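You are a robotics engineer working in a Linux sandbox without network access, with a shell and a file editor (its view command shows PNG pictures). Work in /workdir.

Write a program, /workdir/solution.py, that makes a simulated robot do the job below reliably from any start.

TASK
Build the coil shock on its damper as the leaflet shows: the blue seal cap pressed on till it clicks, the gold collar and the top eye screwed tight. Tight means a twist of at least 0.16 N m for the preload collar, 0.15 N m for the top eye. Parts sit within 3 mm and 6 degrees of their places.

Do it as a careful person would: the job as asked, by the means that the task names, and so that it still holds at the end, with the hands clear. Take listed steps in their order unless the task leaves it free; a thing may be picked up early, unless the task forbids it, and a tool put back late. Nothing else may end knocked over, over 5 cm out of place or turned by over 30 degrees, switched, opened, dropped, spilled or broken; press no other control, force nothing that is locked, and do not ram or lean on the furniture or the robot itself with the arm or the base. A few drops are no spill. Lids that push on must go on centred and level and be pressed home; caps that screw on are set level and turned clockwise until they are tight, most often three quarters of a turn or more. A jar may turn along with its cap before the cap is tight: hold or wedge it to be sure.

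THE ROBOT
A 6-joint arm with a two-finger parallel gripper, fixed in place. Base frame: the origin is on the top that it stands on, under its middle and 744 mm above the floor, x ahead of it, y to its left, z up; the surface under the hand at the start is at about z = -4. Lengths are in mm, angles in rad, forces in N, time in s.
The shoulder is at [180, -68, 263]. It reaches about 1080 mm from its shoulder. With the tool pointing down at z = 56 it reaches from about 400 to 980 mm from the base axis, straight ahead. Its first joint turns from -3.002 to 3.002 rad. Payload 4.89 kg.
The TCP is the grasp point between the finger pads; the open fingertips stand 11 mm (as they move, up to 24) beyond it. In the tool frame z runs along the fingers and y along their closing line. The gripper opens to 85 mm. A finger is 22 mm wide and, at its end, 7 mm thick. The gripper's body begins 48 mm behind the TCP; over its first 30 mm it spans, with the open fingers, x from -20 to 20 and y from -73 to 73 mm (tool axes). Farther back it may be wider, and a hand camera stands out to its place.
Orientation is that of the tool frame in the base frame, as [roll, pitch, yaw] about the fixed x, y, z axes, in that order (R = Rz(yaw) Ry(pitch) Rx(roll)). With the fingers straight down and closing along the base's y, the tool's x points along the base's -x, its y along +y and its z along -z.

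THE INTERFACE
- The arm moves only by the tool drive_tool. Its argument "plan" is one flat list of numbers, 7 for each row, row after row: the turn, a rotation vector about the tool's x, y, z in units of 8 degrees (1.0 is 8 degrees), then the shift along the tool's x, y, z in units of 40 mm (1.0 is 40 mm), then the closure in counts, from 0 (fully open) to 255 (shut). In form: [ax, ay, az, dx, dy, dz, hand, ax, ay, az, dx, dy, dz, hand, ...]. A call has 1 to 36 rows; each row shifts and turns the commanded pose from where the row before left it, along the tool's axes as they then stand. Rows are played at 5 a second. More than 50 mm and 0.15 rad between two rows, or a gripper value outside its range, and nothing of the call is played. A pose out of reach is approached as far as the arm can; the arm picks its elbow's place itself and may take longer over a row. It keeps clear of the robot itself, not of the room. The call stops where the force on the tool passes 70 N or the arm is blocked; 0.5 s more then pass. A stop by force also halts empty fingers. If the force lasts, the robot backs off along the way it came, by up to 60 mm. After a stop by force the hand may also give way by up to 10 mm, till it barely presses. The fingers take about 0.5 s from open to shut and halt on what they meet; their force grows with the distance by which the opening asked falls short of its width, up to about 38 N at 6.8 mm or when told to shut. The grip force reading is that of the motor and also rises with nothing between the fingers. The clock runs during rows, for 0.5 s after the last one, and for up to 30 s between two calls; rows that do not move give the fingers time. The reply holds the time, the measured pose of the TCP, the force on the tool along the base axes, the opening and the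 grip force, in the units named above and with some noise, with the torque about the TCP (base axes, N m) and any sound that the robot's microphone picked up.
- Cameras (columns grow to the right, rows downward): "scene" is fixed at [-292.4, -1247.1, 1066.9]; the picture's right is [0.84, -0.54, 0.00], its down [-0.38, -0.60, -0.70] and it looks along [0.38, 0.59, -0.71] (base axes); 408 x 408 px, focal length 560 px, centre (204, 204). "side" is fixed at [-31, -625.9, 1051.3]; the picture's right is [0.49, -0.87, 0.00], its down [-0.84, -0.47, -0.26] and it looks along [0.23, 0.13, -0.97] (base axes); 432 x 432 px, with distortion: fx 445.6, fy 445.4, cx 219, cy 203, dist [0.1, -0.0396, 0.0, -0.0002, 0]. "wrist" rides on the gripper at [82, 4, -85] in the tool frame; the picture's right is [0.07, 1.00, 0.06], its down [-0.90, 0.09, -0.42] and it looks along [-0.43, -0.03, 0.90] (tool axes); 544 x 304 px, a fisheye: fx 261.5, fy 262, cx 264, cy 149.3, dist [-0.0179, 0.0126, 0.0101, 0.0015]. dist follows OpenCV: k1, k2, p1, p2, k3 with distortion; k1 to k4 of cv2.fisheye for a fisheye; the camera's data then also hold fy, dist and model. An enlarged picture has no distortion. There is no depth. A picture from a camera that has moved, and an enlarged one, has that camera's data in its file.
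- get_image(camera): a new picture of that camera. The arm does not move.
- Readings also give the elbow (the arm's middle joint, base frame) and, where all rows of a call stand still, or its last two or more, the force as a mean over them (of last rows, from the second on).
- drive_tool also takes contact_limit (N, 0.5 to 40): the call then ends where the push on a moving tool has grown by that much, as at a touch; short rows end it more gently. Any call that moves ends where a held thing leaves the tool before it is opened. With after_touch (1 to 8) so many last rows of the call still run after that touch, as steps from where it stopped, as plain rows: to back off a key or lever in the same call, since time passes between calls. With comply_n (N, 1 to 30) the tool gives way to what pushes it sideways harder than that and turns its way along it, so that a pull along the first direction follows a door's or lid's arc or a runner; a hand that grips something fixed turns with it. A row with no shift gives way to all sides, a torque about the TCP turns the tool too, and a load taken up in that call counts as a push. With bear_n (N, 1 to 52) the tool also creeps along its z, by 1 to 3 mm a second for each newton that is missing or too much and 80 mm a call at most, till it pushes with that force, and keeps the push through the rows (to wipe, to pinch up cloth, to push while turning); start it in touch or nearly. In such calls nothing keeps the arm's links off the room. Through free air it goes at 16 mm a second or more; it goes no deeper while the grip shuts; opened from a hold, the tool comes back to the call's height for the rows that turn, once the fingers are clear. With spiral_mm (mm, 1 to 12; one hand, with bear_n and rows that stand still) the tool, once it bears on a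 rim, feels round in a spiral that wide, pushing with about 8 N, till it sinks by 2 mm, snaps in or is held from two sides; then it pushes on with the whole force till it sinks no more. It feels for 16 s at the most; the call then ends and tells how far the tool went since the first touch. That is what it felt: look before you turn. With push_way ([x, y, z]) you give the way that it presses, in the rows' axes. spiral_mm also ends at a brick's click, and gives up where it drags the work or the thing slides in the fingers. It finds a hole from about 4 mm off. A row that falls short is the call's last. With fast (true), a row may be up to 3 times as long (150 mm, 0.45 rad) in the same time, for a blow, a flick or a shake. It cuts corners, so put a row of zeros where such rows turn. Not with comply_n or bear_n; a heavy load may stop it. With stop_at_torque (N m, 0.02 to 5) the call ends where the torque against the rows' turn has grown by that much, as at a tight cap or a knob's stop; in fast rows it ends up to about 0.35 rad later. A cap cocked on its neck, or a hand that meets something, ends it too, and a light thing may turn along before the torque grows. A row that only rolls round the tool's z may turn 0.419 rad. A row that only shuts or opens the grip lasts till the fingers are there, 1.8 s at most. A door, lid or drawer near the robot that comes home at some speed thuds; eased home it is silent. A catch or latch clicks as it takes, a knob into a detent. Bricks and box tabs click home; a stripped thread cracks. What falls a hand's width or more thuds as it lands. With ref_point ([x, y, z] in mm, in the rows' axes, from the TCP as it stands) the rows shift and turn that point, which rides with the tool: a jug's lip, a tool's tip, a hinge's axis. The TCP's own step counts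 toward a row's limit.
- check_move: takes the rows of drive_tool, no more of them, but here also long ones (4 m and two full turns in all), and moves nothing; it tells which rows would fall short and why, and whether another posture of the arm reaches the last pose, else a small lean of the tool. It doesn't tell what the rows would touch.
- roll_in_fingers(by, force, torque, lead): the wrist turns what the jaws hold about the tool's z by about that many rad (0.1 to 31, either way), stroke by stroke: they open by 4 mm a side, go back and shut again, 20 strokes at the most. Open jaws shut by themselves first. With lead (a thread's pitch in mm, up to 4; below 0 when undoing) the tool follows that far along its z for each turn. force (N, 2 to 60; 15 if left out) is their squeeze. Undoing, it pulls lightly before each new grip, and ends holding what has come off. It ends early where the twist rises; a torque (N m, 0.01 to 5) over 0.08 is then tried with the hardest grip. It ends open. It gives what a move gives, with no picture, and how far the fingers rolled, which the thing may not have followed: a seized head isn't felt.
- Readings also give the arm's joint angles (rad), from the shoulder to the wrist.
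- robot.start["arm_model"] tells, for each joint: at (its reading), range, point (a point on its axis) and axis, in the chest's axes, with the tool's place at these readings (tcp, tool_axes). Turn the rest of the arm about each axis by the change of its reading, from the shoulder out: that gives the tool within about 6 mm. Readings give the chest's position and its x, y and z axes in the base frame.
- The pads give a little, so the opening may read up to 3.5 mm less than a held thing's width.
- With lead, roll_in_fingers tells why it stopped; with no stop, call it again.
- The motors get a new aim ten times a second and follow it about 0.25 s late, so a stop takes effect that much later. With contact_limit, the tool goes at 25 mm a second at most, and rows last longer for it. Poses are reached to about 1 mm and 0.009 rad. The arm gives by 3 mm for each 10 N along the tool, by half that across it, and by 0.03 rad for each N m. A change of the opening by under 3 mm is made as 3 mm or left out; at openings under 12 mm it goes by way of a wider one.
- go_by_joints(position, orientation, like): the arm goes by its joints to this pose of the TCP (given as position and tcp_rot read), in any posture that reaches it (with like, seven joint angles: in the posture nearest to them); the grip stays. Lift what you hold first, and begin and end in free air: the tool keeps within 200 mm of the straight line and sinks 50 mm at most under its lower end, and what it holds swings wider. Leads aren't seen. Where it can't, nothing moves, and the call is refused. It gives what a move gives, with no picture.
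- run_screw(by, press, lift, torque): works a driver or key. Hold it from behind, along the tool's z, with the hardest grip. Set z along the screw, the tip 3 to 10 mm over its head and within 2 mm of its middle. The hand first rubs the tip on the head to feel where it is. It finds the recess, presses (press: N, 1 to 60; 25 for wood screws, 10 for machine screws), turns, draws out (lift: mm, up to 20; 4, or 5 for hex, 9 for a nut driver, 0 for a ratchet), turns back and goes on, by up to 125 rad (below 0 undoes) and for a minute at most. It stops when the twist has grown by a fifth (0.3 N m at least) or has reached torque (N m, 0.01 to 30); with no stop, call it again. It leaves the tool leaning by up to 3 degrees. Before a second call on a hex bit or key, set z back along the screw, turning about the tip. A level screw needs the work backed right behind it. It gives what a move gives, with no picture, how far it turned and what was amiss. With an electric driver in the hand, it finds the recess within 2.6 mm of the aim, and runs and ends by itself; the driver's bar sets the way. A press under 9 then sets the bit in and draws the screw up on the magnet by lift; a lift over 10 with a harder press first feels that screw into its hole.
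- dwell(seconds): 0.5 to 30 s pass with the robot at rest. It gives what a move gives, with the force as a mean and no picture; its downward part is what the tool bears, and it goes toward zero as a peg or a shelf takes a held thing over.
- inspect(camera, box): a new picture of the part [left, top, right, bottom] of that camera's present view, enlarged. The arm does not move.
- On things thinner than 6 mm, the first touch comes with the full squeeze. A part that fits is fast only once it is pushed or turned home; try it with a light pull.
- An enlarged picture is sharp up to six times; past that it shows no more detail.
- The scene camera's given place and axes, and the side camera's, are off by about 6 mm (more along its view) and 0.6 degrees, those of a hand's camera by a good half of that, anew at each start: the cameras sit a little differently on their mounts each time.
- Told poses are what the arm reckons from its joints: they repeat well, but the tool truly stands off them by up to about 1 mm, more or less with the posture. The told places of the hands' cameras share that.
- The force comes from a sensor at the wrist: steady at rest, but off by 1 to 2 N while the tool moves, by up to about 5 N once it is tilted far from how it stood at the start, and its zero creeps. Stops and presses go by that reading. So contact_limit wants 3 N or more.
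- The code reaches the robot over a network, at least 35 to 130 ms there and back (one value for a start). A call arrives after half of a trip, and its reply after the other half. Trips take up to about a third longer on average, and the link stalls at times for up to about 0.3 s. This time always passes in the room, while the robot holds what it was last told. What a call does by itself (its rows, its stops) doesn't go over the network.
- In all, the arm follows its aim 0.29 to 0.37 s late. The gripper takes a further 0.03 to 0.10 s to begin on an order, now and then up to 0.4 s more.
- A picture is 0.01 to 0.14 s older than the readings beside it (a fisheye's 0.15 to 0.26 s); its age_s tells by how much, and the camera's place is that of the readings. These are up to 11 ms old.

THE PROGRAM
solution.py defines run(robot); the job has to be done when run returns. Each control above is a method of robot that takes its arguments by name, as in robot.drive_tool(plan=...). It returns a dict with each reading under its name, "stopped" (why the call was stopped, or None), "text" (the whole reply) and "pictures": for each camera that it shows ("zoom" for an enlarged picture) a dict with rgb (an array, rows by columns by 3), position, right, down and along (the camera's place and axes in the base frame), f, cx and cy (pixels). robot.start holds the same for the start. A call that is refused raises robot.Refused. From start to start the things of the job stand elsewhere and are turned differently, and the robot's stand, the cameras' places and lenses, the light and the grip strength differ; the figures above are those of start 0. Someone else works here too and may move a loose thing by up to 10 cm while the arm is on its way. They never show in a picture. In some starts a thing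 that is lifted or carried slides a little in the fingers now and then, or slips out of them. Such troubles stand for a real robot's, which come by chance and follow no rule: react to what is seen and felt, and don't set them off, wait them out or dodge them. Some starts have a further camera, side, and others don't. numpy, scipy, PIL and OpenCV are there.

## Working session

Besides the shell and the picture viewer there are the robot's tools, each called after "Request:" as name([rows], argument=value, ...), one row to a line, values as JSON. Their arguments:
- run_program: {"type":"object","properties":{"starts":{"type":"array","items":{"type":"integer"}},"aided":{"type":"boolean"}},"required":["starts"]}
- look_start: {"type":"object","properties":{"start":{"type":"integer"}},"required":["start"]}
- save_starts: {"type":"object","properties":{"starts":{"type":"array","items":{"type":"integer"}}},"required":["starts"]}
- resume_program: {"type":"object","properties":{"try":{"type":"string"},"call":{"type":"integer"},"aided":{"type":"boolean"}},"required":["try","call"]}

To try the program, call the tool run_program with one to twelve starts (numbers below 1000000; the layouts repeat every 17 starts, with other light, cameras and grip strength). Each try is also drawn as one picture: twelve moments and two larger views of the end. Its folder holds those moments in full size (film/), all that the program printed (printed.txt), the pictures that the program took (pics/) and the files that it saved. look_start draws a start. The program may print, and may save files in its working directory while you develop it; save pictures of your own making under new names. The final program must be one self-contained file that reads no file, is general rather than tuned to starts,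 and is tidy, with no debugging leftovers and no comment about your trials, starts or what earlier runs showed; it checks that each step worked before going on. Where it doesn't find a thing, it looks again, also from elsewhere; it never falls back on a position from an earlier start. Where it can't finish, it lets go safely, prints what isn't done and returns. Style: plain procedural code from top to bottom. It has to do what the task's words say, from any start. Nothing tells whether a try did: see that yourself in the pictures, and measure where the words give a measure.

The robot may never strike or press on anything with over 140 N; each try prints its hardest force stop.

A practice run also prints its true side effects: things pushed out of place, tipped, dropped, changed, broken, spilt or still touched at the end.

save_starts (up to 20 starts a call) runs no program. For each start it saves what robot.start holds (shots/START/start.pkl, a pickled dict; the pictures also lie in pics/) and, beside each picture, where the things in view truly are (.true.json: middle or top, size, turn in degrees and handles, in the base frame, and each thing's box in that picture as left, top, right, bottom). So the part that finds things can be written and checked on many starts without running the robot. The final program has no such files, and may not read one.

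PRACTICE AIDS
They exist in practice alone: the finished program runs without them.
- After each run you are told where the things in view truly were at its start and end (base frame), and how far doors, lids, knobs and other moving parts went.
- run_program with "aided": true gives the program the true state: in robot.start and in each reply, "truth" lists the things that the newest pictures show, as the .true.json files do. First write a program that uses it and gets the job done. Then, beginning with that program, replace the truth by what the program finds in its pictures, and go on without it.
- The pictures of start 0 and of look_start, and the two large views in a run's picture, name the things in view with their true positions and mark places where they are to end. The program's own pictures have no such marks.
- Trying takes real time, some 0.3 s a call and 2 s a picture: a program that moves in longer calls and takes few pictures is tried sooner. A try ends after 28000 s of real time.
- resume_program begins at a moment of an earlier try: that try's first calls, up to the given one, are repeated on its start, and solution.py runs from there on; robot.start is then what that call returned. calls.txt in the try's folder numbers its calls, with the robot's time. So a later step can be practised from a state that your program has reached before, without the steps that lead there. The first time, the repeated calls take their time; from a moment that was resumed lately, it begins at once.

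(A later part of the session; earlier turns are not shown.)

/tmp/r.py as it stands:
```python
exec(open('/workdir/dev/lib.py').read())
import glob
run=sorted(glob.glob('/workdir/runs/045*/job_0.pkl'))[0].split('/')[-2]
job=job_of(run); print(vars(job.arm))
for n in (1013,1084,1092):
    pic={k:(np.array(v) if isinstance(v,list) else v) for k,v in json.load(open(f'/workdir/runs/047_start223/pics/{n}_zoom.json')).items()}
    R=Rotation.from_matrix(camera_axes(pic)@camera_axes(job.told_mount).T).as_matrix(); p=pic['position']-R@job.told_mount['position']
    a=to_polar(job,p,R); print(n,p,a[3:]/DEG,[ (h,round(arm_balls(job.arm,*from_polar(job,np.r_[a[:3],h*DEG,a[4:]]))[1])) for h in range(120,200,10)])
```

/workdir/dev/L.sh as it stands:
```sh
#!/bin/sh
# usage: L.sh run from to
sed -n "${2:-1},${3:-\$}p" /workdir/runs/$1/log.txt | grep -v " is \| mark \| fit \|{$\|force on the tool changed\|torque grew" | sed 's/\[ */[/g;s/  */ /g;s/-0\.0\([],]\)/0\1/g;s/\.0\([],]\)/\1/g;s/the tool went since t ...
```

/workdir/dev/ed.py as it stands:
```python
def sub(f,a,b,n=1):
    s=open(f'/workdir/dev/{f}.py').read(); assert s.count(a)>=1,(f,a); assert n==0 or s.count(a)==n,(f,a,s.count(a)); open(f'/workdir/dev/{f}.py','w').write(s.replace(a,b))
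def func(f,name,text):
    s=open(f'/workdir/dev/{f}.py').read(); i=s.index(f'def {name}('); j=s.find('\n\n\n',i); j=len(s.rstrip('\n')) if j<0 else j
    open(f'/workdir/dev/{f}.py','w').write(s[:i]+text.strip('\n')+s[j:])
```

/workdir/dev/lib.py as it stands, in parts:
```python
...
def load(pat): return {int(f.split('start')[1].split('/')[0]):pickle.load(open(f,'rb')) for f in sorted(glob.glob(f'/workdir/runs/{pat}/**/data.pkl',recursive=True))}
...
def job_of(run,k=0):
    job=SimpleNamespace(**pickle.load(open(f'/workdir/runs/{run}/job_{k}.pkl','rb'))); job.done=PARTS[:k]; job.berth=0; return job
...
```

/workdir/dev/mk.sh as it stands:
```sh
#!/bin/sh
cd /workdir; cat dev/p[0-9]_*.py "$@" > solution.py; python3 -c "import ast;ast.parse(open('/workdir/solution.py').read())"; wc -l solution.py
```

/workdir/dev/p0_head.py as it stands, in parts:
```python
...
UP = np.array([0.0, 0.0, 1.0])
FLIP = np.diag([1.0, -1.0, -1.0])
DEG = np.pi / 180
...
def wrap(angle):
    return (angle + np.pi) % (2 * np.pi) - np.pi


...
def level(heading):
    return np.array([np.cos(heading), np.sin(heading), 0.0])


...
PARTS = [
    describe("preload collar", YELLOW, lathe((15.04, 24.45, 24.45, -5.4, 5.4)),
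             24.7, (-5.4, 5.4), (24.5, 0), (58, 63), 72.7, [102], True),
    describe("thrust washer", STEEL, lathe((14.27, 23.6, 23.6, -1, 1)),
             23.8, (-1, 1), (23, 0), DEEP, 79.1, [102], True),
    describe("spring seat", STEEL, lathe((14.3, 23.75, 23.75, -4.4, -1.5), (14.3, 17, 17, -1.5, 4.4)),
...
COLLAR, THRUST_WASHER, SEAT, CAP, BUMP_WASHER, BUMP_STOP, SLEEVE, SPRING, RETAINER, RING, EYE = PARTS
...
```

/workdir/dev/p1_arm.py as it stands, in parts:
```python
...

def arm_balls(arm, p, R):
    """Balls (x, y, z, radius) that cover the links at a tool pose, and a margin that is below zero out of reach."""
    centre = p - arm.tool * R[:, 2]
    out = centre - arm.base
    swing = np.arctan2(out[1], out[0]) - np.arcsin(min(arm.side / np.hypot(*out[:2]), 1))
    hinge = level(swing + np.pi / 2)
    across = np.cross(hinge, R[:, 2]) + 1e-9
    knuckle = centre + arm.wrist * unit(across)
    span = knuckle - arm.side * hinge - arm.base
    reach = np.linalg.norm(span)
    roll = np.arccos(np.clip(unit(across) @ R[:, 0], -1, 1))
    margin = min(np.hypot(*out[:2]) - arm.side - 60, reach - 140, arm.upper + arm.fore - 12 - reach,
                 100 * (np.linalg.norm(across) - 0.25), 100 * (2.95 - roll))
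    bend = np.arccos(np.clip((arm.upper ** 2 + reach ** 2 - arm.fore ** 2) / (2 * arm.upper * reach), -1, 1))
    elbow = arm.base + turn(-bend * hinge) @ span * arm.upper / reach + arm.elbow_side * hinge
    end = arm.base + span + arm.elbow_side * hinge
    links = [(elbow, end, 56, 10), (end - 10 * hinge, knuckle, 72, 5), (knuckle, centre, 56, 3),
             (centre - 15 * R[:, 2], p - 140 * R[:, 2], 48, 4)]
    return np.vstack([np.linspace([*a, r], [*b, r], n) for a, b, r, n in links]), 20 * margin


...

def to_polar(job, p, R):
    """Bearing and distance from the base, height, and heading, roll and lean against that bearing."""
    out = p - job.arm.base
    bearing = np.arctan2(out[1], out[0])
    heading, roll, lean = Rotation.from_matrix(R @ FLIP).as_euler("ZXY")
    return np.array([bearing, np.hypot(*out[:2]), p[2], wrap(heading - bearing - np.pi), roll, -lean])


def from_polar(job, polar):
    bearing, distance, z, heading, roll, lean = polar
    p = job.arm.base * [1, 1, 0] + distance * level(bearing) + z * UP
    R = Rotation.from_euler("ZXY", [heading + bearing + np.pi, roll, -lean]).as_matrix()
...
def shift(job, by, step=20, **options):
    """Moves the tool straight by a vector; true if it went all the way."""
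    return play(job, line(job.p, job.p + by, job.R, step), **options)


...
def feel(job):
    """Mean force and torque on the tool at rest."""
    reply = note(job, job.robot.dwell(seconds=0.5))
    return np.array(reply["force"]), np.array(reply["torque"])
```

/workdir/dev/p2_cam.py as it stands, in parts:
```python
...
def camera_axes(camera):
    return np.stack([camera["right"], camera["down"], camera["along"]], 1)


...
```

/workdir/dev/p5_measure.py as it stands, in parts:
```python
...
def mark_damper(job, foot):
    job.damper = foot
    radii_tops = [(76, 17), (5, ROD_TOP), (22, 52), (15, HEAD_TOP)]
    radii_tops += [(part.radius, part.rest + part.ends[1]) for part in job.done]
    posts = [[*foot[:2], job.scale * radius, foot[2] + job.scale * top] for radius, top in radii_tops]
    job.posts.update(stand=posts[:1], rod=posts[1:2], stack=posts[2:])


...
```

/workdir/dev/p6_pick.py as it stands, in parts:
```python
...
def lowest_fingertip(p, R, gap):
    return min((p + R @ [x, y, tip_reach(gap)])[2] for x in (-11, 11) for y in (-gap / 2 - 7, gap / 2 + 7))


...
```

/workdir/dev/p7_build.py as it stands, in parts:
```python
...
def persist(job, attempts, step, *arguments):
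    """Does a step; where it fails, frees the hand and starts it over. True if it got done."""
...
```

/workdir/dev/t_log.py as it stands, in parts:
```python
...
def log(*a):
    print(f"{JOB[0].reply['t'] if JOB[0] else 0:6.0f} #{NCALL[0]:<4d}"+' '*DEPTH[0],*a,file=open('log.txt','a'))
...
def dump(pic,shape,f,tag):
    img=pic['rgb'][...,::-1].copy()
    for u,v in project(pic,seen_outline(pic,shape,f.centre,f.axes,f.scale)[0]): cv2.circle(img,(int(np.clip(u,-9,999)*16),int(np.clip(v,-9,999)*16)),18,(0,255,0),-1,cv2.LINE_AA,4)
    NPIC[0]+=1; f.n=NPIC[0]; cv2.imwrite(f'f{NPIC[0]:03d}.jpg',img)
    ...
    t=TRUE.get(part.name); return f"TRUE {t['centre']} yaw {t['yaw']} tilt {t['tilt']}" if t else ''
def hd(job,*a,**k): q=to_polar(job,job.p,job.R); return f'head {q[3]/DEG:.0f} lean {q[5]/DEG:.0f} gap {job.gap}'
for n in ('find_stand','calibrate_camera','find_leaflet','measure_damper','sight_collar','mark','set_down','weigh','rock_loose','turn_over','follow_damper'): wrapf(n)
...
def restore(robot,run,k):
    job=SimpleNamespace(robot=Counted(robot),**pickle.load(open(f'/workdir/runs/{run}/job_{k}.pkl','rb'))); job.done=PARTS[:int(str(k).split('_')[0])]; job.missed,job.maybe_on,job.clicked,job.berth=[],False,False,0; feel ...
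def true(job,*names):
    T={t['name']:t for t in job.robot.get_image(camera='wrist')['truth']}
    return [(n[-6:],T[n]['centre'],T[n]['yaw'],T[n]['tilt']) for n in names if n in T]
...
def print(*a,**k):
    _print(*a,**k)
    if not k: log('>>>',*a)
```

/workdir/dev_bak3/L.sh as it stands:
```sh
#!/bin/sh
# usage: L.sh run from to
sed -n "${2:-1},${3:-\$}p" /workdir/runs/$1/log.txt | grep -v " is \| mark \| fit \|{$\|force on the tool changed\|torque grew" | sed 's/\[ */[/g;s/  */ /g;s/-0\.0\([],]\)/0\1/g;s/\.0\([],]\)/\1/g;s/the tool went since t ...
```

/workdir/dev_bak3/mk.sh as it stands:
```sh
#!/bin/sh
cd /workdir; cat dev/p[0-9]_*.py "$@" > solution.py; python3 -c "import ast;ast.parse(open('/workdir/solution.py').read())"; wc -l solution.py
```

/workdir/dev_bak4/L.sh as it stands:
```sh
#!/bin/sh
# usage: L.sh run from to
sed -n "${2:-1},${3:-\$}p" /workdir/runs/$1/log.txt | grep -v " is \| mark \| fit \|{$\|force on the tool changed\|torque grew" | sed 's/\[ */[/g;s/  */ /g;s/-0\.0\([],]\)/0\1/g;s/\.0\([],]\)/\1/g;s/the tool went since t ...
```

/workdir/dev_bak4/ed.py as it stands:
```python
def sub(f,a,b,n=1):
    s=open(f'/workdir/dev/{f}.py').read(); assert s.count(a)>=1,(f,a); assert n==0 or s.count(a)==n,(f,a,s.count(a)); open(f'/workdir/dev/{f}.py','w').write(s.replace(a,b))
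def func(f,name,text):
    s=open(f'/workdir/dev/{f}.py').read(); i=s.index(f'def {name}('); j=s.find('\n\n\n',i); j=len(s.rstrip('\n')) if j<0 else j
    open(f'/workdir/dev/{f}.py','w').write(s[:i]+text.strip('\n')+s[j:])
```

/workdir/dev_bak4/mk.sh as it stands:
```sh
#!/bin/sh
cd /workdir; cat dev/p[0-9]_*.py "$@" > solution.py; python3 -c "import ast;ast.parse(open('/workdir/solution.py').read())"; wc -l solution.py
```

View /tmp/a.png

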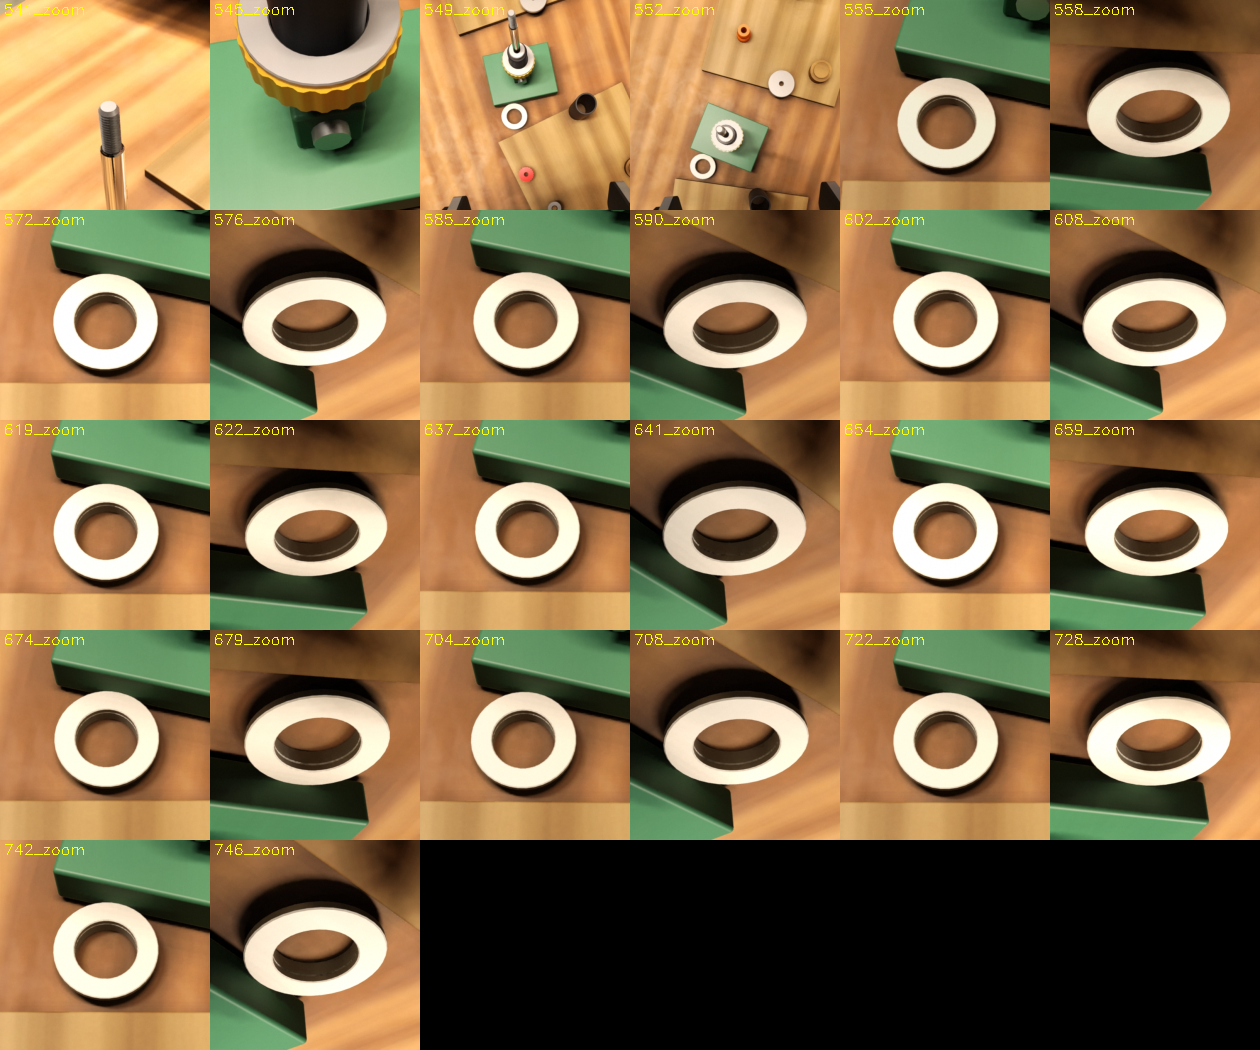

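```bash
cd /workdir && cp solution.py /workdir/final_v1.py.txt && cp -r dev dev_bak5 && cat dev/t_a.py; echo ----; cat dev/t_b.py; ls runs/*/job_0.pkl | tail -2; sed -i 's#runs/045\*#runs/04*#' /tmp/r.py; python3 /tmp/r.py; cat dev/p4_survey.py | sed -n 1,200p
```

```text
def run(robot):
    job=restore(robot,'044_start109','8'); print(persist(job,8,fetch,RETAINER)); print(true(job,'spring retainer','collar board'))
----
def run(robot):
    job=restore(robot,'/workdir/runs/023_start0/**/job_end.pkl')
    part=EYE
    point=np.array([0,0,tip_reach(24.5)-7]); z=203.0
    trim(job,point,on_damper(job,z+8),hand_axes(hand_heading(job),0))
    for stroke in range(10):
        back=swing(job,2*np.pi-0.01); n=len(back)
        play(job,swing(job,np.pi)); h=hand_heading(job)
        trim(job,point,on_damper(job,z),hand_axes(h,0)); F0,M0=feel(job); set_gap(job,15)
        poses=swing(job,-np.pi,1.25)
        for i in range(0,len(poses),6):
            ok=play(job,poses[i:i+6],stop_at_torque=0.22)
            if not ok: break
        e=extra(job.reply); F,M=feel(job); z=height_of(job,point); g=job.gap; set_gap(job,38); F1,M1=feel(job)
        print(stroke,n,ok,head(job),g,round(z,1),F-F1,M-M1,M0,M1,e.get('heard'),true(job,part.name,'shock damper'))
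        if not ok: break
    save(job,'stop'); set_gap(job,15)
    for k in range(14):
        play(job,swing(job,-2*DEG)); e=extra(job.reply); F,M=feel(job)
        print(k,head(job),job.gap,F-F1,M-M1,e.get('heard'),true(job,part.name,'shock damper'))
    set_gap(job,38); shift(job,80*UP)
runs/044_start98/job_0.pkl
runs/044_start99/job_0.pkl
{'base': array([ 59.9,   0. , 262.9]), 'side': np.float64(133.96895), 'elbow_side': np.float64(6.9824800000000025), 'upper': np.float64(425.0273932281979), 'fore': np.float64(392.02975604416326), 'wrist': np.float64(100.00572000000001), 'tool': np.float64(241.96088)}
1013 [ 488.79 -403.88  229.17] [24.6  -4.23 65.32] [(120, 559), (130, 589), (140, 212), (150, -84), (160, -337), (170, -192), (180, 51), (190, 324)]
1084 [ 226.12 -125.78  378.05] [158.32  -2.52   6.81] [(120, 230), (130, 124), (140, -239), (150, -108), (160, -157), (170, -226), (180, -278), (190, -311)]
1092 [269.51  64.1  163.73] [161.53  -2.41   4.67] [(120, 303), (130, 213), (140, -172), (150, -204), (160, 77), (170, 46), (180, 28), (190, 24)]


# ---------------------------------------------------------------- finding the damper and the leaflet

def whiteness(pics):
    """From -1 to 1 for each pixel of the pictures: how much it looks like paper."""
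    papers = [cv2.morphologyEx(pic["rgb"].min(2), cv2.MORPH_CLOSE, np.ones((5, 5))) for pic in pics]
    white = max(np.percentile(paper, 98) for paper in papers)
    return [np.float32(np.clip((paper / white - 0.66) * 5, -1, 1)) for paper in papers]


def green_spots(job, pic):
    """Places in a picture that may be the damper's green stand, as (doubt, place)."""
    places = grid(job.arm.base * [1, 1, 0] + (job.table + 12) * UP, 1000, 4)
    hue, saturation, value = cv2.split(cv2.cvtColor(sample(pic, np.float32(pic["rgb"]) / 255, places), cv2.COLOR_RGB2HSV))
    on_paper = sample(pic, whiteness([pic])[0], places) > 0.7
    spots = []
    for least_hue, least_saturation in ((95, 0.16), (65, 0.08)):
        green = np.uint8((hue > least_hue) & (hue < 185) & (saturation > least_saturation) & (value > 0.1))
        green = cv2.morphologyEx(green, cv2.MORPH_OPEN, np.ones((3, 3)))
        count, labels = cv2.connectedComponents(cv2.morphologyEx(green, cv2.MORPH_CLOSE, np.ones((11, 11))))
        for label in range(1, count):
            blob = labels == label
            (u, v), sides, _ = cv2.minAreaRect(np.argwhere(blob)[:, ::-1])
            border = (cv2.dilate(np.uint8(blob), np.ones((15, 15))) > 0) & ~blob
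            doubt = np.abs(np.log(4 * (np.sort(sides) + 1) / [98, 128])).sum() + on_paper[border].mean()
            doubt += max(0, np.median(hue[blob]) - 160) / 20
            if doubt < 1.3:
                spots.append((doubt, places[int(v), int(u)] - 12 * UP))
    return spots


def overview(job, point, headings):
    """Wide pictures from high above a point, or from as near to that as the arm gets."""
    out = (point - job.arm.base) * [1, 1, 0]
    place = point - out + unit(out) * np.clip(np.linalg.norm(out), 420, 700)
    place[2] = job.table + 460
    pics = []
    for heading in headings:
        R = hand_axes(inward(job, point) + heading * DEG, 22 * DEG)
        if go_to(job, place - R @ job.mount["position"], R):
            pics.append(picture(job))
    return pics


def find_leaflet(job, pics):
    """The middle of the leaflet's lower edge and the way that it leans: a straight step from table to paper."""
    heading, distance, along = np.meshgrid(np.arange(0, 360, 2) * DEG, np.arange(110, 420, 5.0), np.arange(-420, 421, 20.0),
                                           indexing="ij")
    x, y = distance * np.cos(heading) - along * np.sin(heading), distance * np.sin(heading) + along * np.cos(heading)
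    places = job.damper + np.stack([x, y, 0 * x], -1)
    votes = [np.select([coloured(pic["rgb"], GREEN), pic["rgb"].max(2) < 50], [1, 0], white).astype(np.float32)
             for pic, white in zip(pics, whiteness(pics))]
    paper = np.clip(sum(sample(pic, vote, places) for pic, vote in zip(pics, votes)), -1, 1)
    step = np.minimum(np.minimum(paper[:, 9:-7], paper[:, 16:] + 1), -np.maximum(paper[:, 7:-9], paper[:, :-16]))
    score = uniform_filter1d(np.maximum(step, 0), int(LEAFLET_WIDTH / 20), mode="constant")
    i, j, _ = np.unravel_index(score.argmax(), score.shape)
    k = (score[i, j] + uniform_filter1d(paper[i, j + 9:j + 12].max(0), int(LEAFLET_WIDTH / 20), mode="constant")).argmax()
    return (places[i, j + 8, k, :2], level(heading[i, j, k])[:2]) if score.max() > 0.25 else None


def measure_damper(job, near):
    """Foot and scale of the damper from pictures taken round it; None if it is not there."""
    pics, rays, scale = [], [], 1.03
    for heading in inward(job, near) + np.array([0, 65, -65, 100, -100, 35, -35]) * DEG:
        R = hand_axes(heading, 60 * DEG)
        if len(pics) == 3 or not go_to(job, near + 190 * UP - 100 * level(heading), R):
            continue
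        if job.mount is job.told_mount:
            calibrate_camera(job)
        pic = picture(job, near + 140 * UP, 70)
        guesses = [(near + depth * unit(near + 140 * UP - pic["position"]), np.eye(3)) for depth in range(-30, 31, 10)]
        found = locate([pic], DAMPER, guesses, scale, 24, [3, 3, 3, 0, 0, 0, 0])
        if found.score > 0.5:
            pics.append(pic)
            rays.append(found.centre - pic["position"])
    if len(pics) < 2:
        return None
    rows = np.vstack([np.c_[np.eye(3), -ray] for ray in rays])
    *foot, stretch = np.linalg.lstsq(rows, np.concatenate([pic["position"] for pic in pics]), rcond=None)[0]
    found = fit(pics, DAMPER, np.array(foot), np.eye(3), scale * stretch, [2, 2, 2, 0, 0, 0, 0.02])
    return found if found.score > 0.4 else None


def find_stand(job, near):
    """Looks down on a place; gives the middle of the stand that is close to it, or None, and the pictures."""
    rise(job, 300)
    pics = overview(job, near, (-60, 0, 60))
    spots = [spot for pic in pics for spot in green_spots(job, pic) if np.linalg.norm(spot[1] - near) < 200]
    return min(spots, key=lambda spot: spot[0])[1] if spots else None, pics


def find_damper(job):
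    """Finds the damper and the leaflet, and with the damper the table's height and the work's scale."""
    spots = sorted((spot for pic in job.robot.start["pictures"].values() for spot in green_spots(job, pic)),
                   key=lambda spot: spot[0])
    around = [job.arm.base * [1, 1, 0] + 550 * level(bearing * DEG) for bearing in range(-90, 91, 30)]
    job.posts["unseen"] = [[0, 0, 2000, job.table + 100]]
    for guess in [place for _, place in spots[:5]] + around:
        near, pics = find_stand(job, guess)
        if near is None:
            continue
        mark_damper(job, near)
        job.leaflet = find_leaflet(job, pics) or find_leaflet(job, pics + overview(job, near, (120, -120)))
        found = job.leaflet and measure_damper(job, near)
        if found:
            job.scale, job.table = found.scale, found.centre[2]
            mark_damper(job, found.centre)
            return
    raise Stuck("the damper was not found")
```

```bash
cd /workdir/dev && python3 - <<'E'
from ed import *
sub('p1_arm','''def arm_balls(arm, p, R):
    """Balls (x, y, z, radius) that cover the links at a tool pose, and a margin that is below zero out of reach."""
    centre = p - arm.tool * R[:, 2]
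    out = centre - arm.base
    swing = np.arctan2(out[1], out[0]) - np.arcsin(min(arm.side / np.hypot(*out[:2]), 1))
    hinge = level(swing + np.pi / 2)
''','''def arm_heading(arm, p, R):
    """Heading of the upright plane in which the arm's long links lie at a tool pose."""
    out = p - arm.tool * R[:, 2] - arm.base
    return np.arctan2(out[1], out[0]) - np.arcsin(min(arm.side / np.hypot(*out[:2]), 1))


def arm_balls(arm, p, R):
    """Balls (x, y, z, radius) that cover the links at a tool pose, and a margin that is below zero out of reach."""
    centre = p - arm.tool * R[:, 2]
    out = centre - arm.base
    hinge = level(arm_heading(arm, p, R) + np.pi / 2)
''')
func('p1_arm','to_polar','''
def to_polar(job, p, R):
    """Bearing and distance from the base, height, and heading, roll and lean against that bearing.

    The heading wraps where the wrist's roll ends, so that no way between two headings leads through there.
    """
    out = p - job.arm.base
    bearing, plane = np.arctan2(out[1], out[0]), arm_heading(job.arm, p, R)
    heading, roll, lean = Rotation.from_matrix(R @ FLIP).as_euler("ZXY")
    return np.array([bearing, np.hypot(*out[:2]), p[2], wrap(heading - plane - np.pi) + wrap(plane - bearing), roll, -lean])
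''')
E
cat > t_s.py <<'E'
def install(job,part):
    pickle.dump({k:v for k,v in vars(job).items() if k!='robot'},open('job_0.pkl','wb')); job.done.append(part)
E
cd ..; dev/mk.sh dev/t_log.py dev/t_s.py
```

```text
1847 solution.py
```

Request:
run_program(starts=[218,223])

```text
start 218: the program ran to its end; ended at 137 s after 77 calls; force stops 0; side effects: none; picture: runs/048_start218/film.png
truly, at the start (base frame, mm): shock damper middle [136.0, -519.0, 87.0], turned -16.0 degrees; thrust washer middle [294.0, -379.0, 13.0], turned 79.0 degrees; spring seat middle [60.0, -819.0, 4.0], turned 7.0 degrees; bump washer middle [70.0, -767.0, 13.0], turned -109.0 degrees; bump stop middle [145.0, -324.0, 9.0], turned -144.0 degrees; dust sleeve middle [200.0, -627.0, 31.0], turned 173.0 degrees; coil spring middle [238.0, -227.0, 41.0], turned -3.0 degrees; spring retainer middle [223.0, -408.0, 4.0], turned -28.0 degrees; rebound ring middle [54.0, -685.0, 4.0], turned 85.0 degrees; preload collar middle [245.0, -777.0, 13.0], turned 175.0 degrees; seal cap middle [341.0, -239.0, 5.0], turned -161.0 degrees; top eye middle [129.0, -830.0, 6.0], turned 28.0 degrees; spring board middle [220.0, -312.0, 3.0], turned -100.0 degrees; shock leaflet middle [526.0, -532.0, 124.0], turned -102.0 degrees; wiping cloth middle [299.0, -24.0, 11.0], its own corners [[334.0, -1.0, -8.0], [366.0, -81.0, -8.0], [219.0, -74.0, -8.0], [273.0, 104.0, -8.0]], 29% lying open
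truly, at the end (base frame, mm): shock damper middle [136.0, -519.0, 87.0], turned -16.0 degrees; thrust washer middle [294.0, -379.0, 13.0], turned 79.0 degrees; spring seat middle [60.0, -819.0, 4.0], turned 7.0 degrees; bump washer middle [70.0, -767.0, 13.0], turned -109.0 degrees; bump stop middle [145.0, -324.0, 9.0], turned -144.0 degrees; dust sleeve middle [200.0, -627.0, 31.0], turned 173.0 degrees; coil spring middle [238.0, -227.0, 41.0], turned -3.0 degrees; spring retainer middle [223.0, -408.0, 4.0], turned -28.0 degrees; rebound ring middle [54.0, -685.0, 4.0], turned 85.0 degrees; preload collar middle [245.0, -777.0, 13.0], turned 175.0 degrees; seal cap middle [341.0, -239.0, 5.0], turned -161.0 degrees; top eye middle [129.0, -830.0, 6.0], turned 28.0 degrees; spring board middle [220.0, -312.0, 3.0], turned -100.0 degrees; shock leaflet middle [526.0, -532.0, 124.0], turned -102.0 degrees; collar board middle [163.0, -719.0, 3.0], turned -93.0 degrees
The coil shock is built.
t 137.4 calls 77 real 154 cpu 51

start 223: the program ran to its end; ended at 141 s after 79 calls; force stops 0; side effects: none; picture: runs/048_start223/film.png
truly, at the start (base frame, mm): shock damper middle [414.0, -389.0, 93.0], turned -99.0 degrees; thrust washer middle [483.0, -185.0, 24.0], turned 103.0 degrees; spring seat middle [396.0, -255.0, 14.0], turned 141.0 degrees; bump washer middle [385.0, -650.0, 24.0], turned 67.0 degrees; bump stop middle [495.0, -232.0, 19.0], turned -177.0 degrees; dust sleeve middle [555.0, -557.0, 40.0], turned 161.0 degrees; coil spring middle [477.0, -73.0, 50.0], turned 132.0 degrees; spring retainer middle [432.0, -594.0, 14.0], turned -31.0 degrees; rebound ring middle [414.0, -702.0, 14.0], turned 93.0 degrees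; preload collar middle [546.0, -660.0, 24.0], turned 17.0 degrees; seal cap middle [312.0, -188.0, 15.0], turned -66.0 degrees; top eye middle [388.0, -544.0, 19.0], turned -122.0 degrees; collar board middle [472.0, -602.0, 13.0], turned -94.0 degrees
truly, at the end (base frame, mm): shock damper middle [414.0, -389.0, 93.0], turned -99.0 degrees; thrust washer middle [483.0, -185.0, 24.0], turned 103.0 degrees; spring seat middle [396.0, -255.0, 14.0], turned 141.0 degrees; bump washer middle [385.0, -650.0, 24.0], turned 67.0 degrees; bump stop middle [495.0, -232.0, 19.0], turned -177.0 degrees; dust sleeve middle [555.0, -557.0, 40.0], turned 161.0 degrees; coil spring middle [477.0, -73.0, 50.0], turned 132.0 degrees; spring retainer middle [432.0, -594.0, 14.0], turned -31.0 degrees; rebound ring middle [414.0, -702.0, 14.0], turned 93.0 degrees; preload collar middle [546.0, -660.0, 24.0], turned 17.0 degrees; seal cap middle [312.0, -188.0, 15.0], turned -66.0 degrees; top eye middle [388.0, -544.0, 19.0], turned -122.0 degrees; spring board middle [393.0, -154.0, 13.0], turned -75.0 degrees; shock leaflet middle [717.0, -272.0, 133.0], turned -77.0 degrees
The coil shock is built.
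t 141.3 calls 79 real 157 cpu 51
```

```bash
cd /workdir && cp runs/048_start218/job_0.pkl runs/048_start218/job_2.pkl; cp runs/048_start223/job_0.pkl runs/048_start223/job_10.pkl; cat > dev/t_a.py <<'E'
def run(robot):
    job=restore(robot,'048_start218','2')
    for p in PARTS[:3]: job.posts.pop(p.name,None)
    mark_damper(job,job.damper)
    job.places[SEAT.name]=np.array([85,-590,0.]); 
    print(persist(job,2,fetch,SEAT)); print(true(job,'spring seat','collar board'),job.table,job.damper,job.places[SEAT.name])
    pickle.dump({k:v for k,v in vars(job).items() if k!='robot'},open('job_2.pkl','wb'))
_n2=note
def note(job,reply):
    r=_n2(job,reply)
    if reply.get('stopped'): log('  torque',reply['torque'],'R',job.R.round(2).tolist(),'cam',job.p+job.R@job.mount['position'],'tip',lowest_fingertip(job.p,job.R,job.gap),reply['stopped'])
    return r
E
dev/mk.sh dev/t_log.py dev/t_a.py
```

```text
1857 solution.py
```

Request:
resume_program(try="047_start218", call=524, aided=true)

```text
start 218: the program ran to its end; ended at 823 s after 54 calls; force stops 0; side effects: sh seat is still touched; picture: runs/049_start218/film.png
truly, at the start (base frame, mm): shock damper middle [136.0, -519.0, 87.0], turned -16.0 degrees; thrust washer middle [294.0, -379.0, 13.0], turned 79.0 degrees; spring seat middle [60.0, -819.0, 4.0], turned 7.0 degrees; bump washer middle [70.0, -767.0, 13.0], turned -109.0 degrees; bump stop middle [145.0, -324.0, 9.0], turned -144.0 degrees; dust sleeve middle [200.0, -627.0, 31.0], turned 173.0 degrees; coil spring middle [238.0, -227.0, 41.0], turned -3.0 degrees; spring retainer middle [223.0, -408.0, 4.0], turned -28.0 degrees; rebound ring middle [54.0, -685.0, 4.0], turned 85.0 degrees; preload collar middle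 [245.0, -777.0, 13.0], turned 175.0 degrees; seal cap middle [341.0, -239.0, 5.0], turned -161.0 degrees; top eye middle [129.0, -830.0, 6.0], turned 28.0 degrees; spring board middle [220.0, -312.0, 3.0], turned -100.0 degrees; shock leaflet middle [526.0, -532.0, 124.0], turned -102.0 degrees; wiping cloth middle [299.0, -24.0, 11.0], its own corners [[334.0, -1.0, -8.0], [366.0, -81.0, -8.0], [219.0, -74.0, -8.0], [273.0, 104.0, -8.0]], 29% lying open
truly, at the end (base frame, mm): shock damper middle [136.0, -517.0, 87.0], turned -17.0 degrees; thrust washer middle [136.0, -517.0, 73.0], turned 61.0 degrees; spring seat middle [232.0, -772.0, 67.0], turned -166.0 degrees; bump washer middle [70.0, -767.0, 13.0], turned -109.0 degrees; bump stop middle [145.0, -324.0, 9.0], turned -144.0 degrees; dust sleeve middle [200.0, -627.0, 31.0], turned 173.0 degrees; coil spring middle [238.0, -227.0, 41.0], turned -3.0 degrees; spring retainer middle [223.0, -408.0, 4.0], turned -28.0 degrees; rebound ring middle [54.0, -685.0, 4.0], turned 85.0 degrees; preload collar middle [136.0, -517.0, 66.0], turned 154.0 degrees; seal cap middle [341.0, -239.0, 5.0], turned -161.0 degrees; top eye middle [129.0, -830.0, 6.0], turned 28.0 degrees; collar board middle [163.0, -719.0, 3.0], turned -93.0 degrees; teal club shirt middle [229.0, -1033.0, 26.0], its own corners (two of the hem, then the upper outer ends) [[292.0, -1020.0, -8.0], [234.0, -1057.0, -8.0], [126.0, -1004.0, -8.0], [212.0, -990.0, -8.0]], the middle of its top edge [217.0, -1009.0, 68.0], 17% lying open; shock leaflet middle [526.0, -532.0, 124.0], turned -102.0 degrees
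True
[('g seat', [232.0, -772.0, 67.0], -166.0, 19), (' board', [163.0, -719.0, 3.0], -93.0, 0)] -6.194144091183203 [ 135.8 -518.2   -6.2] [ 230.8 -773.3   13.6]
```

```bash
cd /workdir && W=260 dev/L.sh 049_start218; python3 - <<'E'
exec(open('/workdir/dev/lib.py').read())
job=job_of('048_start218')
for n in (558,576,590,608,622,641,659,679,708,728,746):
    pic={k:(np.array(v) if isinstance(v,list) else v) for k,v in json.load(open(f'/workdir/runs/047_start218/pics/{n}_zoom.json')).items()}
    R=Rotation.from_matrix(camera_axes(pic)@camera_axes(job.told_mount).T).as_matrix(); p=pic['position']-R@job.told_mount['position']
    a=to_polar(job,p,R); print(n,p,a[3:]/DEG,pic['position'],R[:,2])
print({k:np.round(v[0]) for k,v in job.posts.items() if v and k!='clutter'})
E
```

```text
 739 #4 } examine -> <[88.4 -578.2 -2.3] ax[0, 0, -1] score=0.83 merit=0.96 f001> 
 752 #6 hover spring seat <[88.4 -578.2 -2.3] ax[0, 0, 1] score=0.83 merit=0.96 f001> [-0.7 -0.6 -0.5] -> [.. 5.68 -0.63] head -172 lean -36 gap 85.2
 775 #25 } pick_up -> <[7.3 -0. 20.1] ax[-0.59, 0, -0.81]> head -172 lean -36 gap 46.8
 786 #30 set_down <generator object turn_over.<locals>.<genexpr> at 0x7f1ecba54400> -> True 
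 786 #30 turn_over spring seat <[7.3 -0. 20.1] ax[-0.59, 0, -0.81]> -> None 
 791 #35 } examine -> <[230.8 -773.3 13.6] ax[-0.33, 0.07, 0.94] score=0.89 merit=1.02 f003> TRUE [231, -773, 12] yaw -166.0 tilt 19
 803 #37 hover spring seat <[230.8 -773.3 13.6] ax[-0.33, 0.07, 0.94] score=0.89 merit=1.02 f003> [0.9 0.8 0.7 0.6] -> [.. 6.09 0.94] head 65 lean 35 gap 84.8
 821 #52 weigh -> 1.20 
 823 #53 } pick_up -> <[-11. 0. 21.9] ax[0.81, 0, -0.59]> head 65 lean 36 gap 35.2
 823 #53 >>> True
 823 #54 >>> [('g seat', [232, -772, 67], -166, 19), (' board', [163, -719, 3], -93, 0)] -6.194144091183203 [135.8 -518.2 -6.2] [230.8 -773.3 13.6]
558 [  89.36 -583.15   70.44] [-175.21   -0.11  -35.77] [ 105.3 -699.9   89.5] [-0.08  0.58 -0.81]
576 [  91.98 -583.1    69.35] [-144.49   -0.75  -36.3 ] [ 166.  -675.    87.3] [-0.38  0.46 -0.81]
590 [  92.84 -582.43   69.68] [-149.95   -0.86  -36.56] [ 158.  -680.9   87.1] [-0.34  0.49 -0.8 ]
608 [  92.27 -583.61   69.17] [-148.57   -0.05  -36.17] [ 159.4 -680.6   87.4] [-0.34  0.49 -0.81]
622 [  90.51 -584.9    70.11] [-173.62   -1.35  -35.89] [ 110.3 -701.1   88.9] [-0.11  0.58 -0.81]
641 [  92.96 -582.56   69.61] [-138.86   -0.26  -35.46] [ 175.5 -666.5   89.3] [-0.41  0.41 -0.81]
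659 [  88.58 -584.39   70.24] [-173.04    0.76  -36.01] [ 108.5 -700.6   88.8] [-0.09  0.58 -0.81]
679 [  89.59 -585.09   69.8 ] [-173.52   -0.16  -35.45] [ 109.  -701.2   89.5] [-0.1   0.57 -0.81]
708 [  90.59 -583.22   68.52] [-143.25   -0.11  -36.73] [ 166.3 -673.9   85.6] [-0.38  0.46 -0.8 ]
728 [  88.46 -583.99   69.36] [-175.27   -0.4   -35.58] [ 104.2 -700.7   88.8] [-0.08  0.58 -0.81]
746 [  90.9  -582.86   69.7 ] [-139.47   -0.38  -36.09] [ 172.4 -668.1   88.1] [-0.41  0.42 -0.81]
{'stand': array([ 136., -518.,   78.,   11.]), 'rod': array([ 136., -518.,    5.,  183.]), 'stack': array([ 136., -518.,   22.,   47.]), 'coil spring': array([ 238., -226.,   25.,    1.]), 'dust sleeve': array([ 199., -626.,   17.,    2.]), 'seal cap': array([ 340., -237.,   14.,    2.]), 'spring retainer': array([ 223., -406.,   24.,    2.]), 'bump washer': array([  71., -766.,   13.,   13.]), 'thrust washer': array([ 294., -377.,   24.,   13.]), 'spring seat': array([  60., -818.,   24.,    2.]), 'preload collar': array([ 244., -774.,   25.,   11.]), 'rebound ring': array([  55., -683.,   14.,    3.]), 'top eye': array([ 120., -816.,   13.,   26.]), 'bump stop': array([ 146., -325.,   13.,    4.])}
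```

```bash
cd /workdir && grep " fit " runs/049_start218/log.txt | head -4; cat > dev/t_a.py <<'E'
def run(robot):
    job=restore(robot,'048_start218','2')
    job.closure=255-3*(2*job.scale*23.35+13)
    print(job.p,job.gap,job.reply['force'],job.reply['joint angles'],true(job,'spring seat'))
    print(shift(job,-44*UP,5,contact_limit=6)); print(job.reply['text'][:900]); print(job.p,lowest_fingertip(job.p,job.R,job.gap),feel(job))
    job.robot.inspect(camera='scene',box=[150,200,300,350]); job.robot.get_image(camera='wrist')
E
dev/mk.sh dev/t_log.py dev/t_a.py
```

```text
   752 #7     fit pick_up <[  88.5 -579.    -3.1] ax[-0.0, 0.0, 1.0] score=0.80 f002>
   803 #38    fit pick_up <[ 230.9 -772.6   14.9] ax[-0.33, 0.07, 0.94] score=0.85 f006>
1851 solution.py
```

Request:
resume_program(try="047_start218", call=530, aided=true)

```text
start 218: the program ran to its end; ended at 752 s after 6 calls; force stops 0; side effects: sh damper is still touched; picture: runs/050_start218/film.png
truly, at the start (base frame, mm): shock damper middle [136.0, -519.0, 87.0], turned -16.0 degrees; thrust washer middle [294.0, -379.0, 13.0], turned 79.0 degrees; spring seat middle [60.0, -819.0, 4.0], turned 7.0 degrees; bump washer middle [70.0, -767.0, 13.0], turned -109.0 degrees; bump stop middle [145.0, -324.0, 9.0], turned -144.0 degrees; dust sleeve middle [200.0, -627.0, 31.0], turned 173.0 degrees; coil spring middle [238.0, -227.0, 41.0], turned -3.0 degrees; spring retainer middle [223.0, -408.0, 4.0], turned -28.0 degrees; rebound ring middle [54.0, -685.0, 4.0], turned 85.0 degrees; preload collar middle [245.0, -777.0, 13.0], turned 175.0 degrees; seal cap middle [341.0, -239.0, 5.0], turned -161.0 degrees; top eye middle [129.0, -830.0, 6.0], turned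 28.0 degrees; spring board middle [220.0, -312.0, 3.0], turned -100.0 degrees; shock leaflet middle [526.0, -532.0, 124.0], turned -102.0 degrees; wiping cloth middle [299.0, -24.0, 11.0], its own corners [[334.0, -1.0, -8.0], [366.0, -81.0, -8.0], [219.0, -74.0, -8.0], [273.0, 104.0, -8.0]], 29% lying open
truly, at the end (base frame, mm): 
[  92.3 -581.6   66.6] 61.2 [0.3, 1.2, -0.7] [-1.585, 0.791, 0.0, 1.477, 1.758, 1.965, 2.56] []
False
t: 750.8
position: [92.6, -581.9, 35.2]
tcp_rot: [3.131, 0.635, -0.901]
force: [0.5, 1.1, 0.3]
torque: [0.02, 0.07, 0.14]
finger_gap: 61.2
grasp_force: 0.1
joint angles: [-1.587, 0.841, 0.0, 1.48, 1.808, 1.963, 2.557]
elbow: [62.1, -317.0, 546.1]
joints allow a turn about the tool's z of: [0.349, -5.585]
chest position: [0.1, -0.1, 262.8]
chest axes: [[1.0, 0.0, 0.0], [0.0, 1.0, 0.0], [0.0, 0.0, 1.0]]
stopped in row 9: the force on the tool changed by as much as was asked; the commanded pose now lies on the row's line, as far along as the tool got
[  92.6 -581.9   35.2] 13.480680918255917 (array([0.6, 0.5, 0.1]), array([0.1, 0.1, 0.1]))
```

```bash
cd /workdir && python3 - <<'E'
import json,glob
for f in sorted(glob.glob('shots/*/pics/*scene.true.json'))[:6]:
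    d=json.load(open(f)); d=d if isinstance(d,list) else d.get('things',d)
    for t in d:
        if 'damper' in t['name']: print(t)
E
ls -d runs/04[0-4]_*/job_0.pkl | cut -d/ -f2 | tr '\n' ' '; head -12 runs/044_start98/log.txt | cut -c1-200
```

```text
{'name': 'shock damper', 'centre': [215.0, -451.0, 89.0], 'size': [119.0, 89.0, 185.0], 'yaw': 175.0, 'tilt': 0, 'foot_top_z': [-4.0, 181.0], 'box': [174, 188, 231, 261]}
{'name': 'shock damper', 'centre': [250.0, -472.0, 83.0], 'size': [118.0, 89.0, 184.0], 'yaw': 80.0, 'tilt': 0, 'foot_top_z': [-9.0, 175.0], 'box': [176, 180, 238, 266]}
{'name': 'shock damper', 'centre': [285.0, -289.0, 98.0], 'size': [128.0, 96.0, 199.0], 'yaw': -63.0, 'tilt': 0, 'foot_top_z': [-1.0, 198.0], 'box': [168, 201, 233, 278]}
{'name': 'shock damper', 'centre': [395.0, -361.0, 93.0], 'size': [126.0, 95.0, 197.0], 'yaw': 8.0, 'tilt': 0, 'foot_top_z': [-6.0, 191.0], 'box': [198, 172, 271, 269]}
{'name': 'shock damper', 'centre': [295.0, -469.0, 90.0], 'size': [122.0, 92.0, 191.0], 'yaw': -84.0, 'tilt': 0, 'foot_top_z': [-5.0, 185.0], 'box': [185, 184, 255, 276]}
{'name': 'shock damper', 'centre': [465.0, -312.0, 89.0], 'size': [119.0, 89.0, 185.0], 'yaw': -63.0, 'tilt': 0, 'foot_top_z': [-4.0, 182.0], 'box': [223, 158, 288, 250]}
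040_start73 040_start86 040_start87 040_start88 040_start89 040_start90 040_start91 040_start92 040_start93 040_start94 040_start95 040_start96 043_start87 044_start100 044_start101 044_start102 044_start103 044_start104 044_start105 044_start106 044_start109 044_start110 044_start97 044_start98 044_start99     10 #9     find_stand  [ 455.8 -316.    -4. ] -> [[ 463.8 -308.    -4. ] [pic pic pic]] 
    10 #9     find_leaflet  [pic pic pic] -> [[ 585.6 -159.4] [1.  0.2]] 
    14 #14      fit calibrate_camera <[ 5.6 -1.9 -2.7] ax[-0.0, 0.0, 1.0] score=0.96 f001>
    14 #14     calibrate_camera  -> True 
    14 #15     fit measure_damper <[ 461.4 -309.4  -12.2] ax[0.0, 0.0, 1.0] score=0.72 f002>
    18 #18     fit measure_damper <[ 465.7 -306.7  -12.7] ax[0.0, 0.0, 1.0] score=0.72 f003>
    26 #21     fit measure_damper <[ 462.9 -316.4  -12.8] ax[0.0, 0.0, 1.0] score=0.75 f004>
    26 #21    measure_damper  [ 463.8 -308.    -4. ] -> <[ 464.9 -311.7   -1.7] ax[0.0, 0.0, 1.0] score=0.71> 
    26 #21   find_damper  -> None [ 464.9 -311.7   -1.7] scale 0.9943 h 183.9 {'name': 'shock damper', 'centre': [465.0, -312.0, 89.0], 'size': [119.0, 89.0, 185.0], 'yaw': -63.0, 'tilt': 0, 'foot_top
    48 #45   search  coil spring [pic pic pic] {
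    48 #45    examine  coil spring [ 297.9 -148.7   38.4] {
    52 #48     is coil spring <[ 300.  -146.2   46.4] ax[0.0, -0.0, 1.0] score=0.84 merit=0.97 f005>
```

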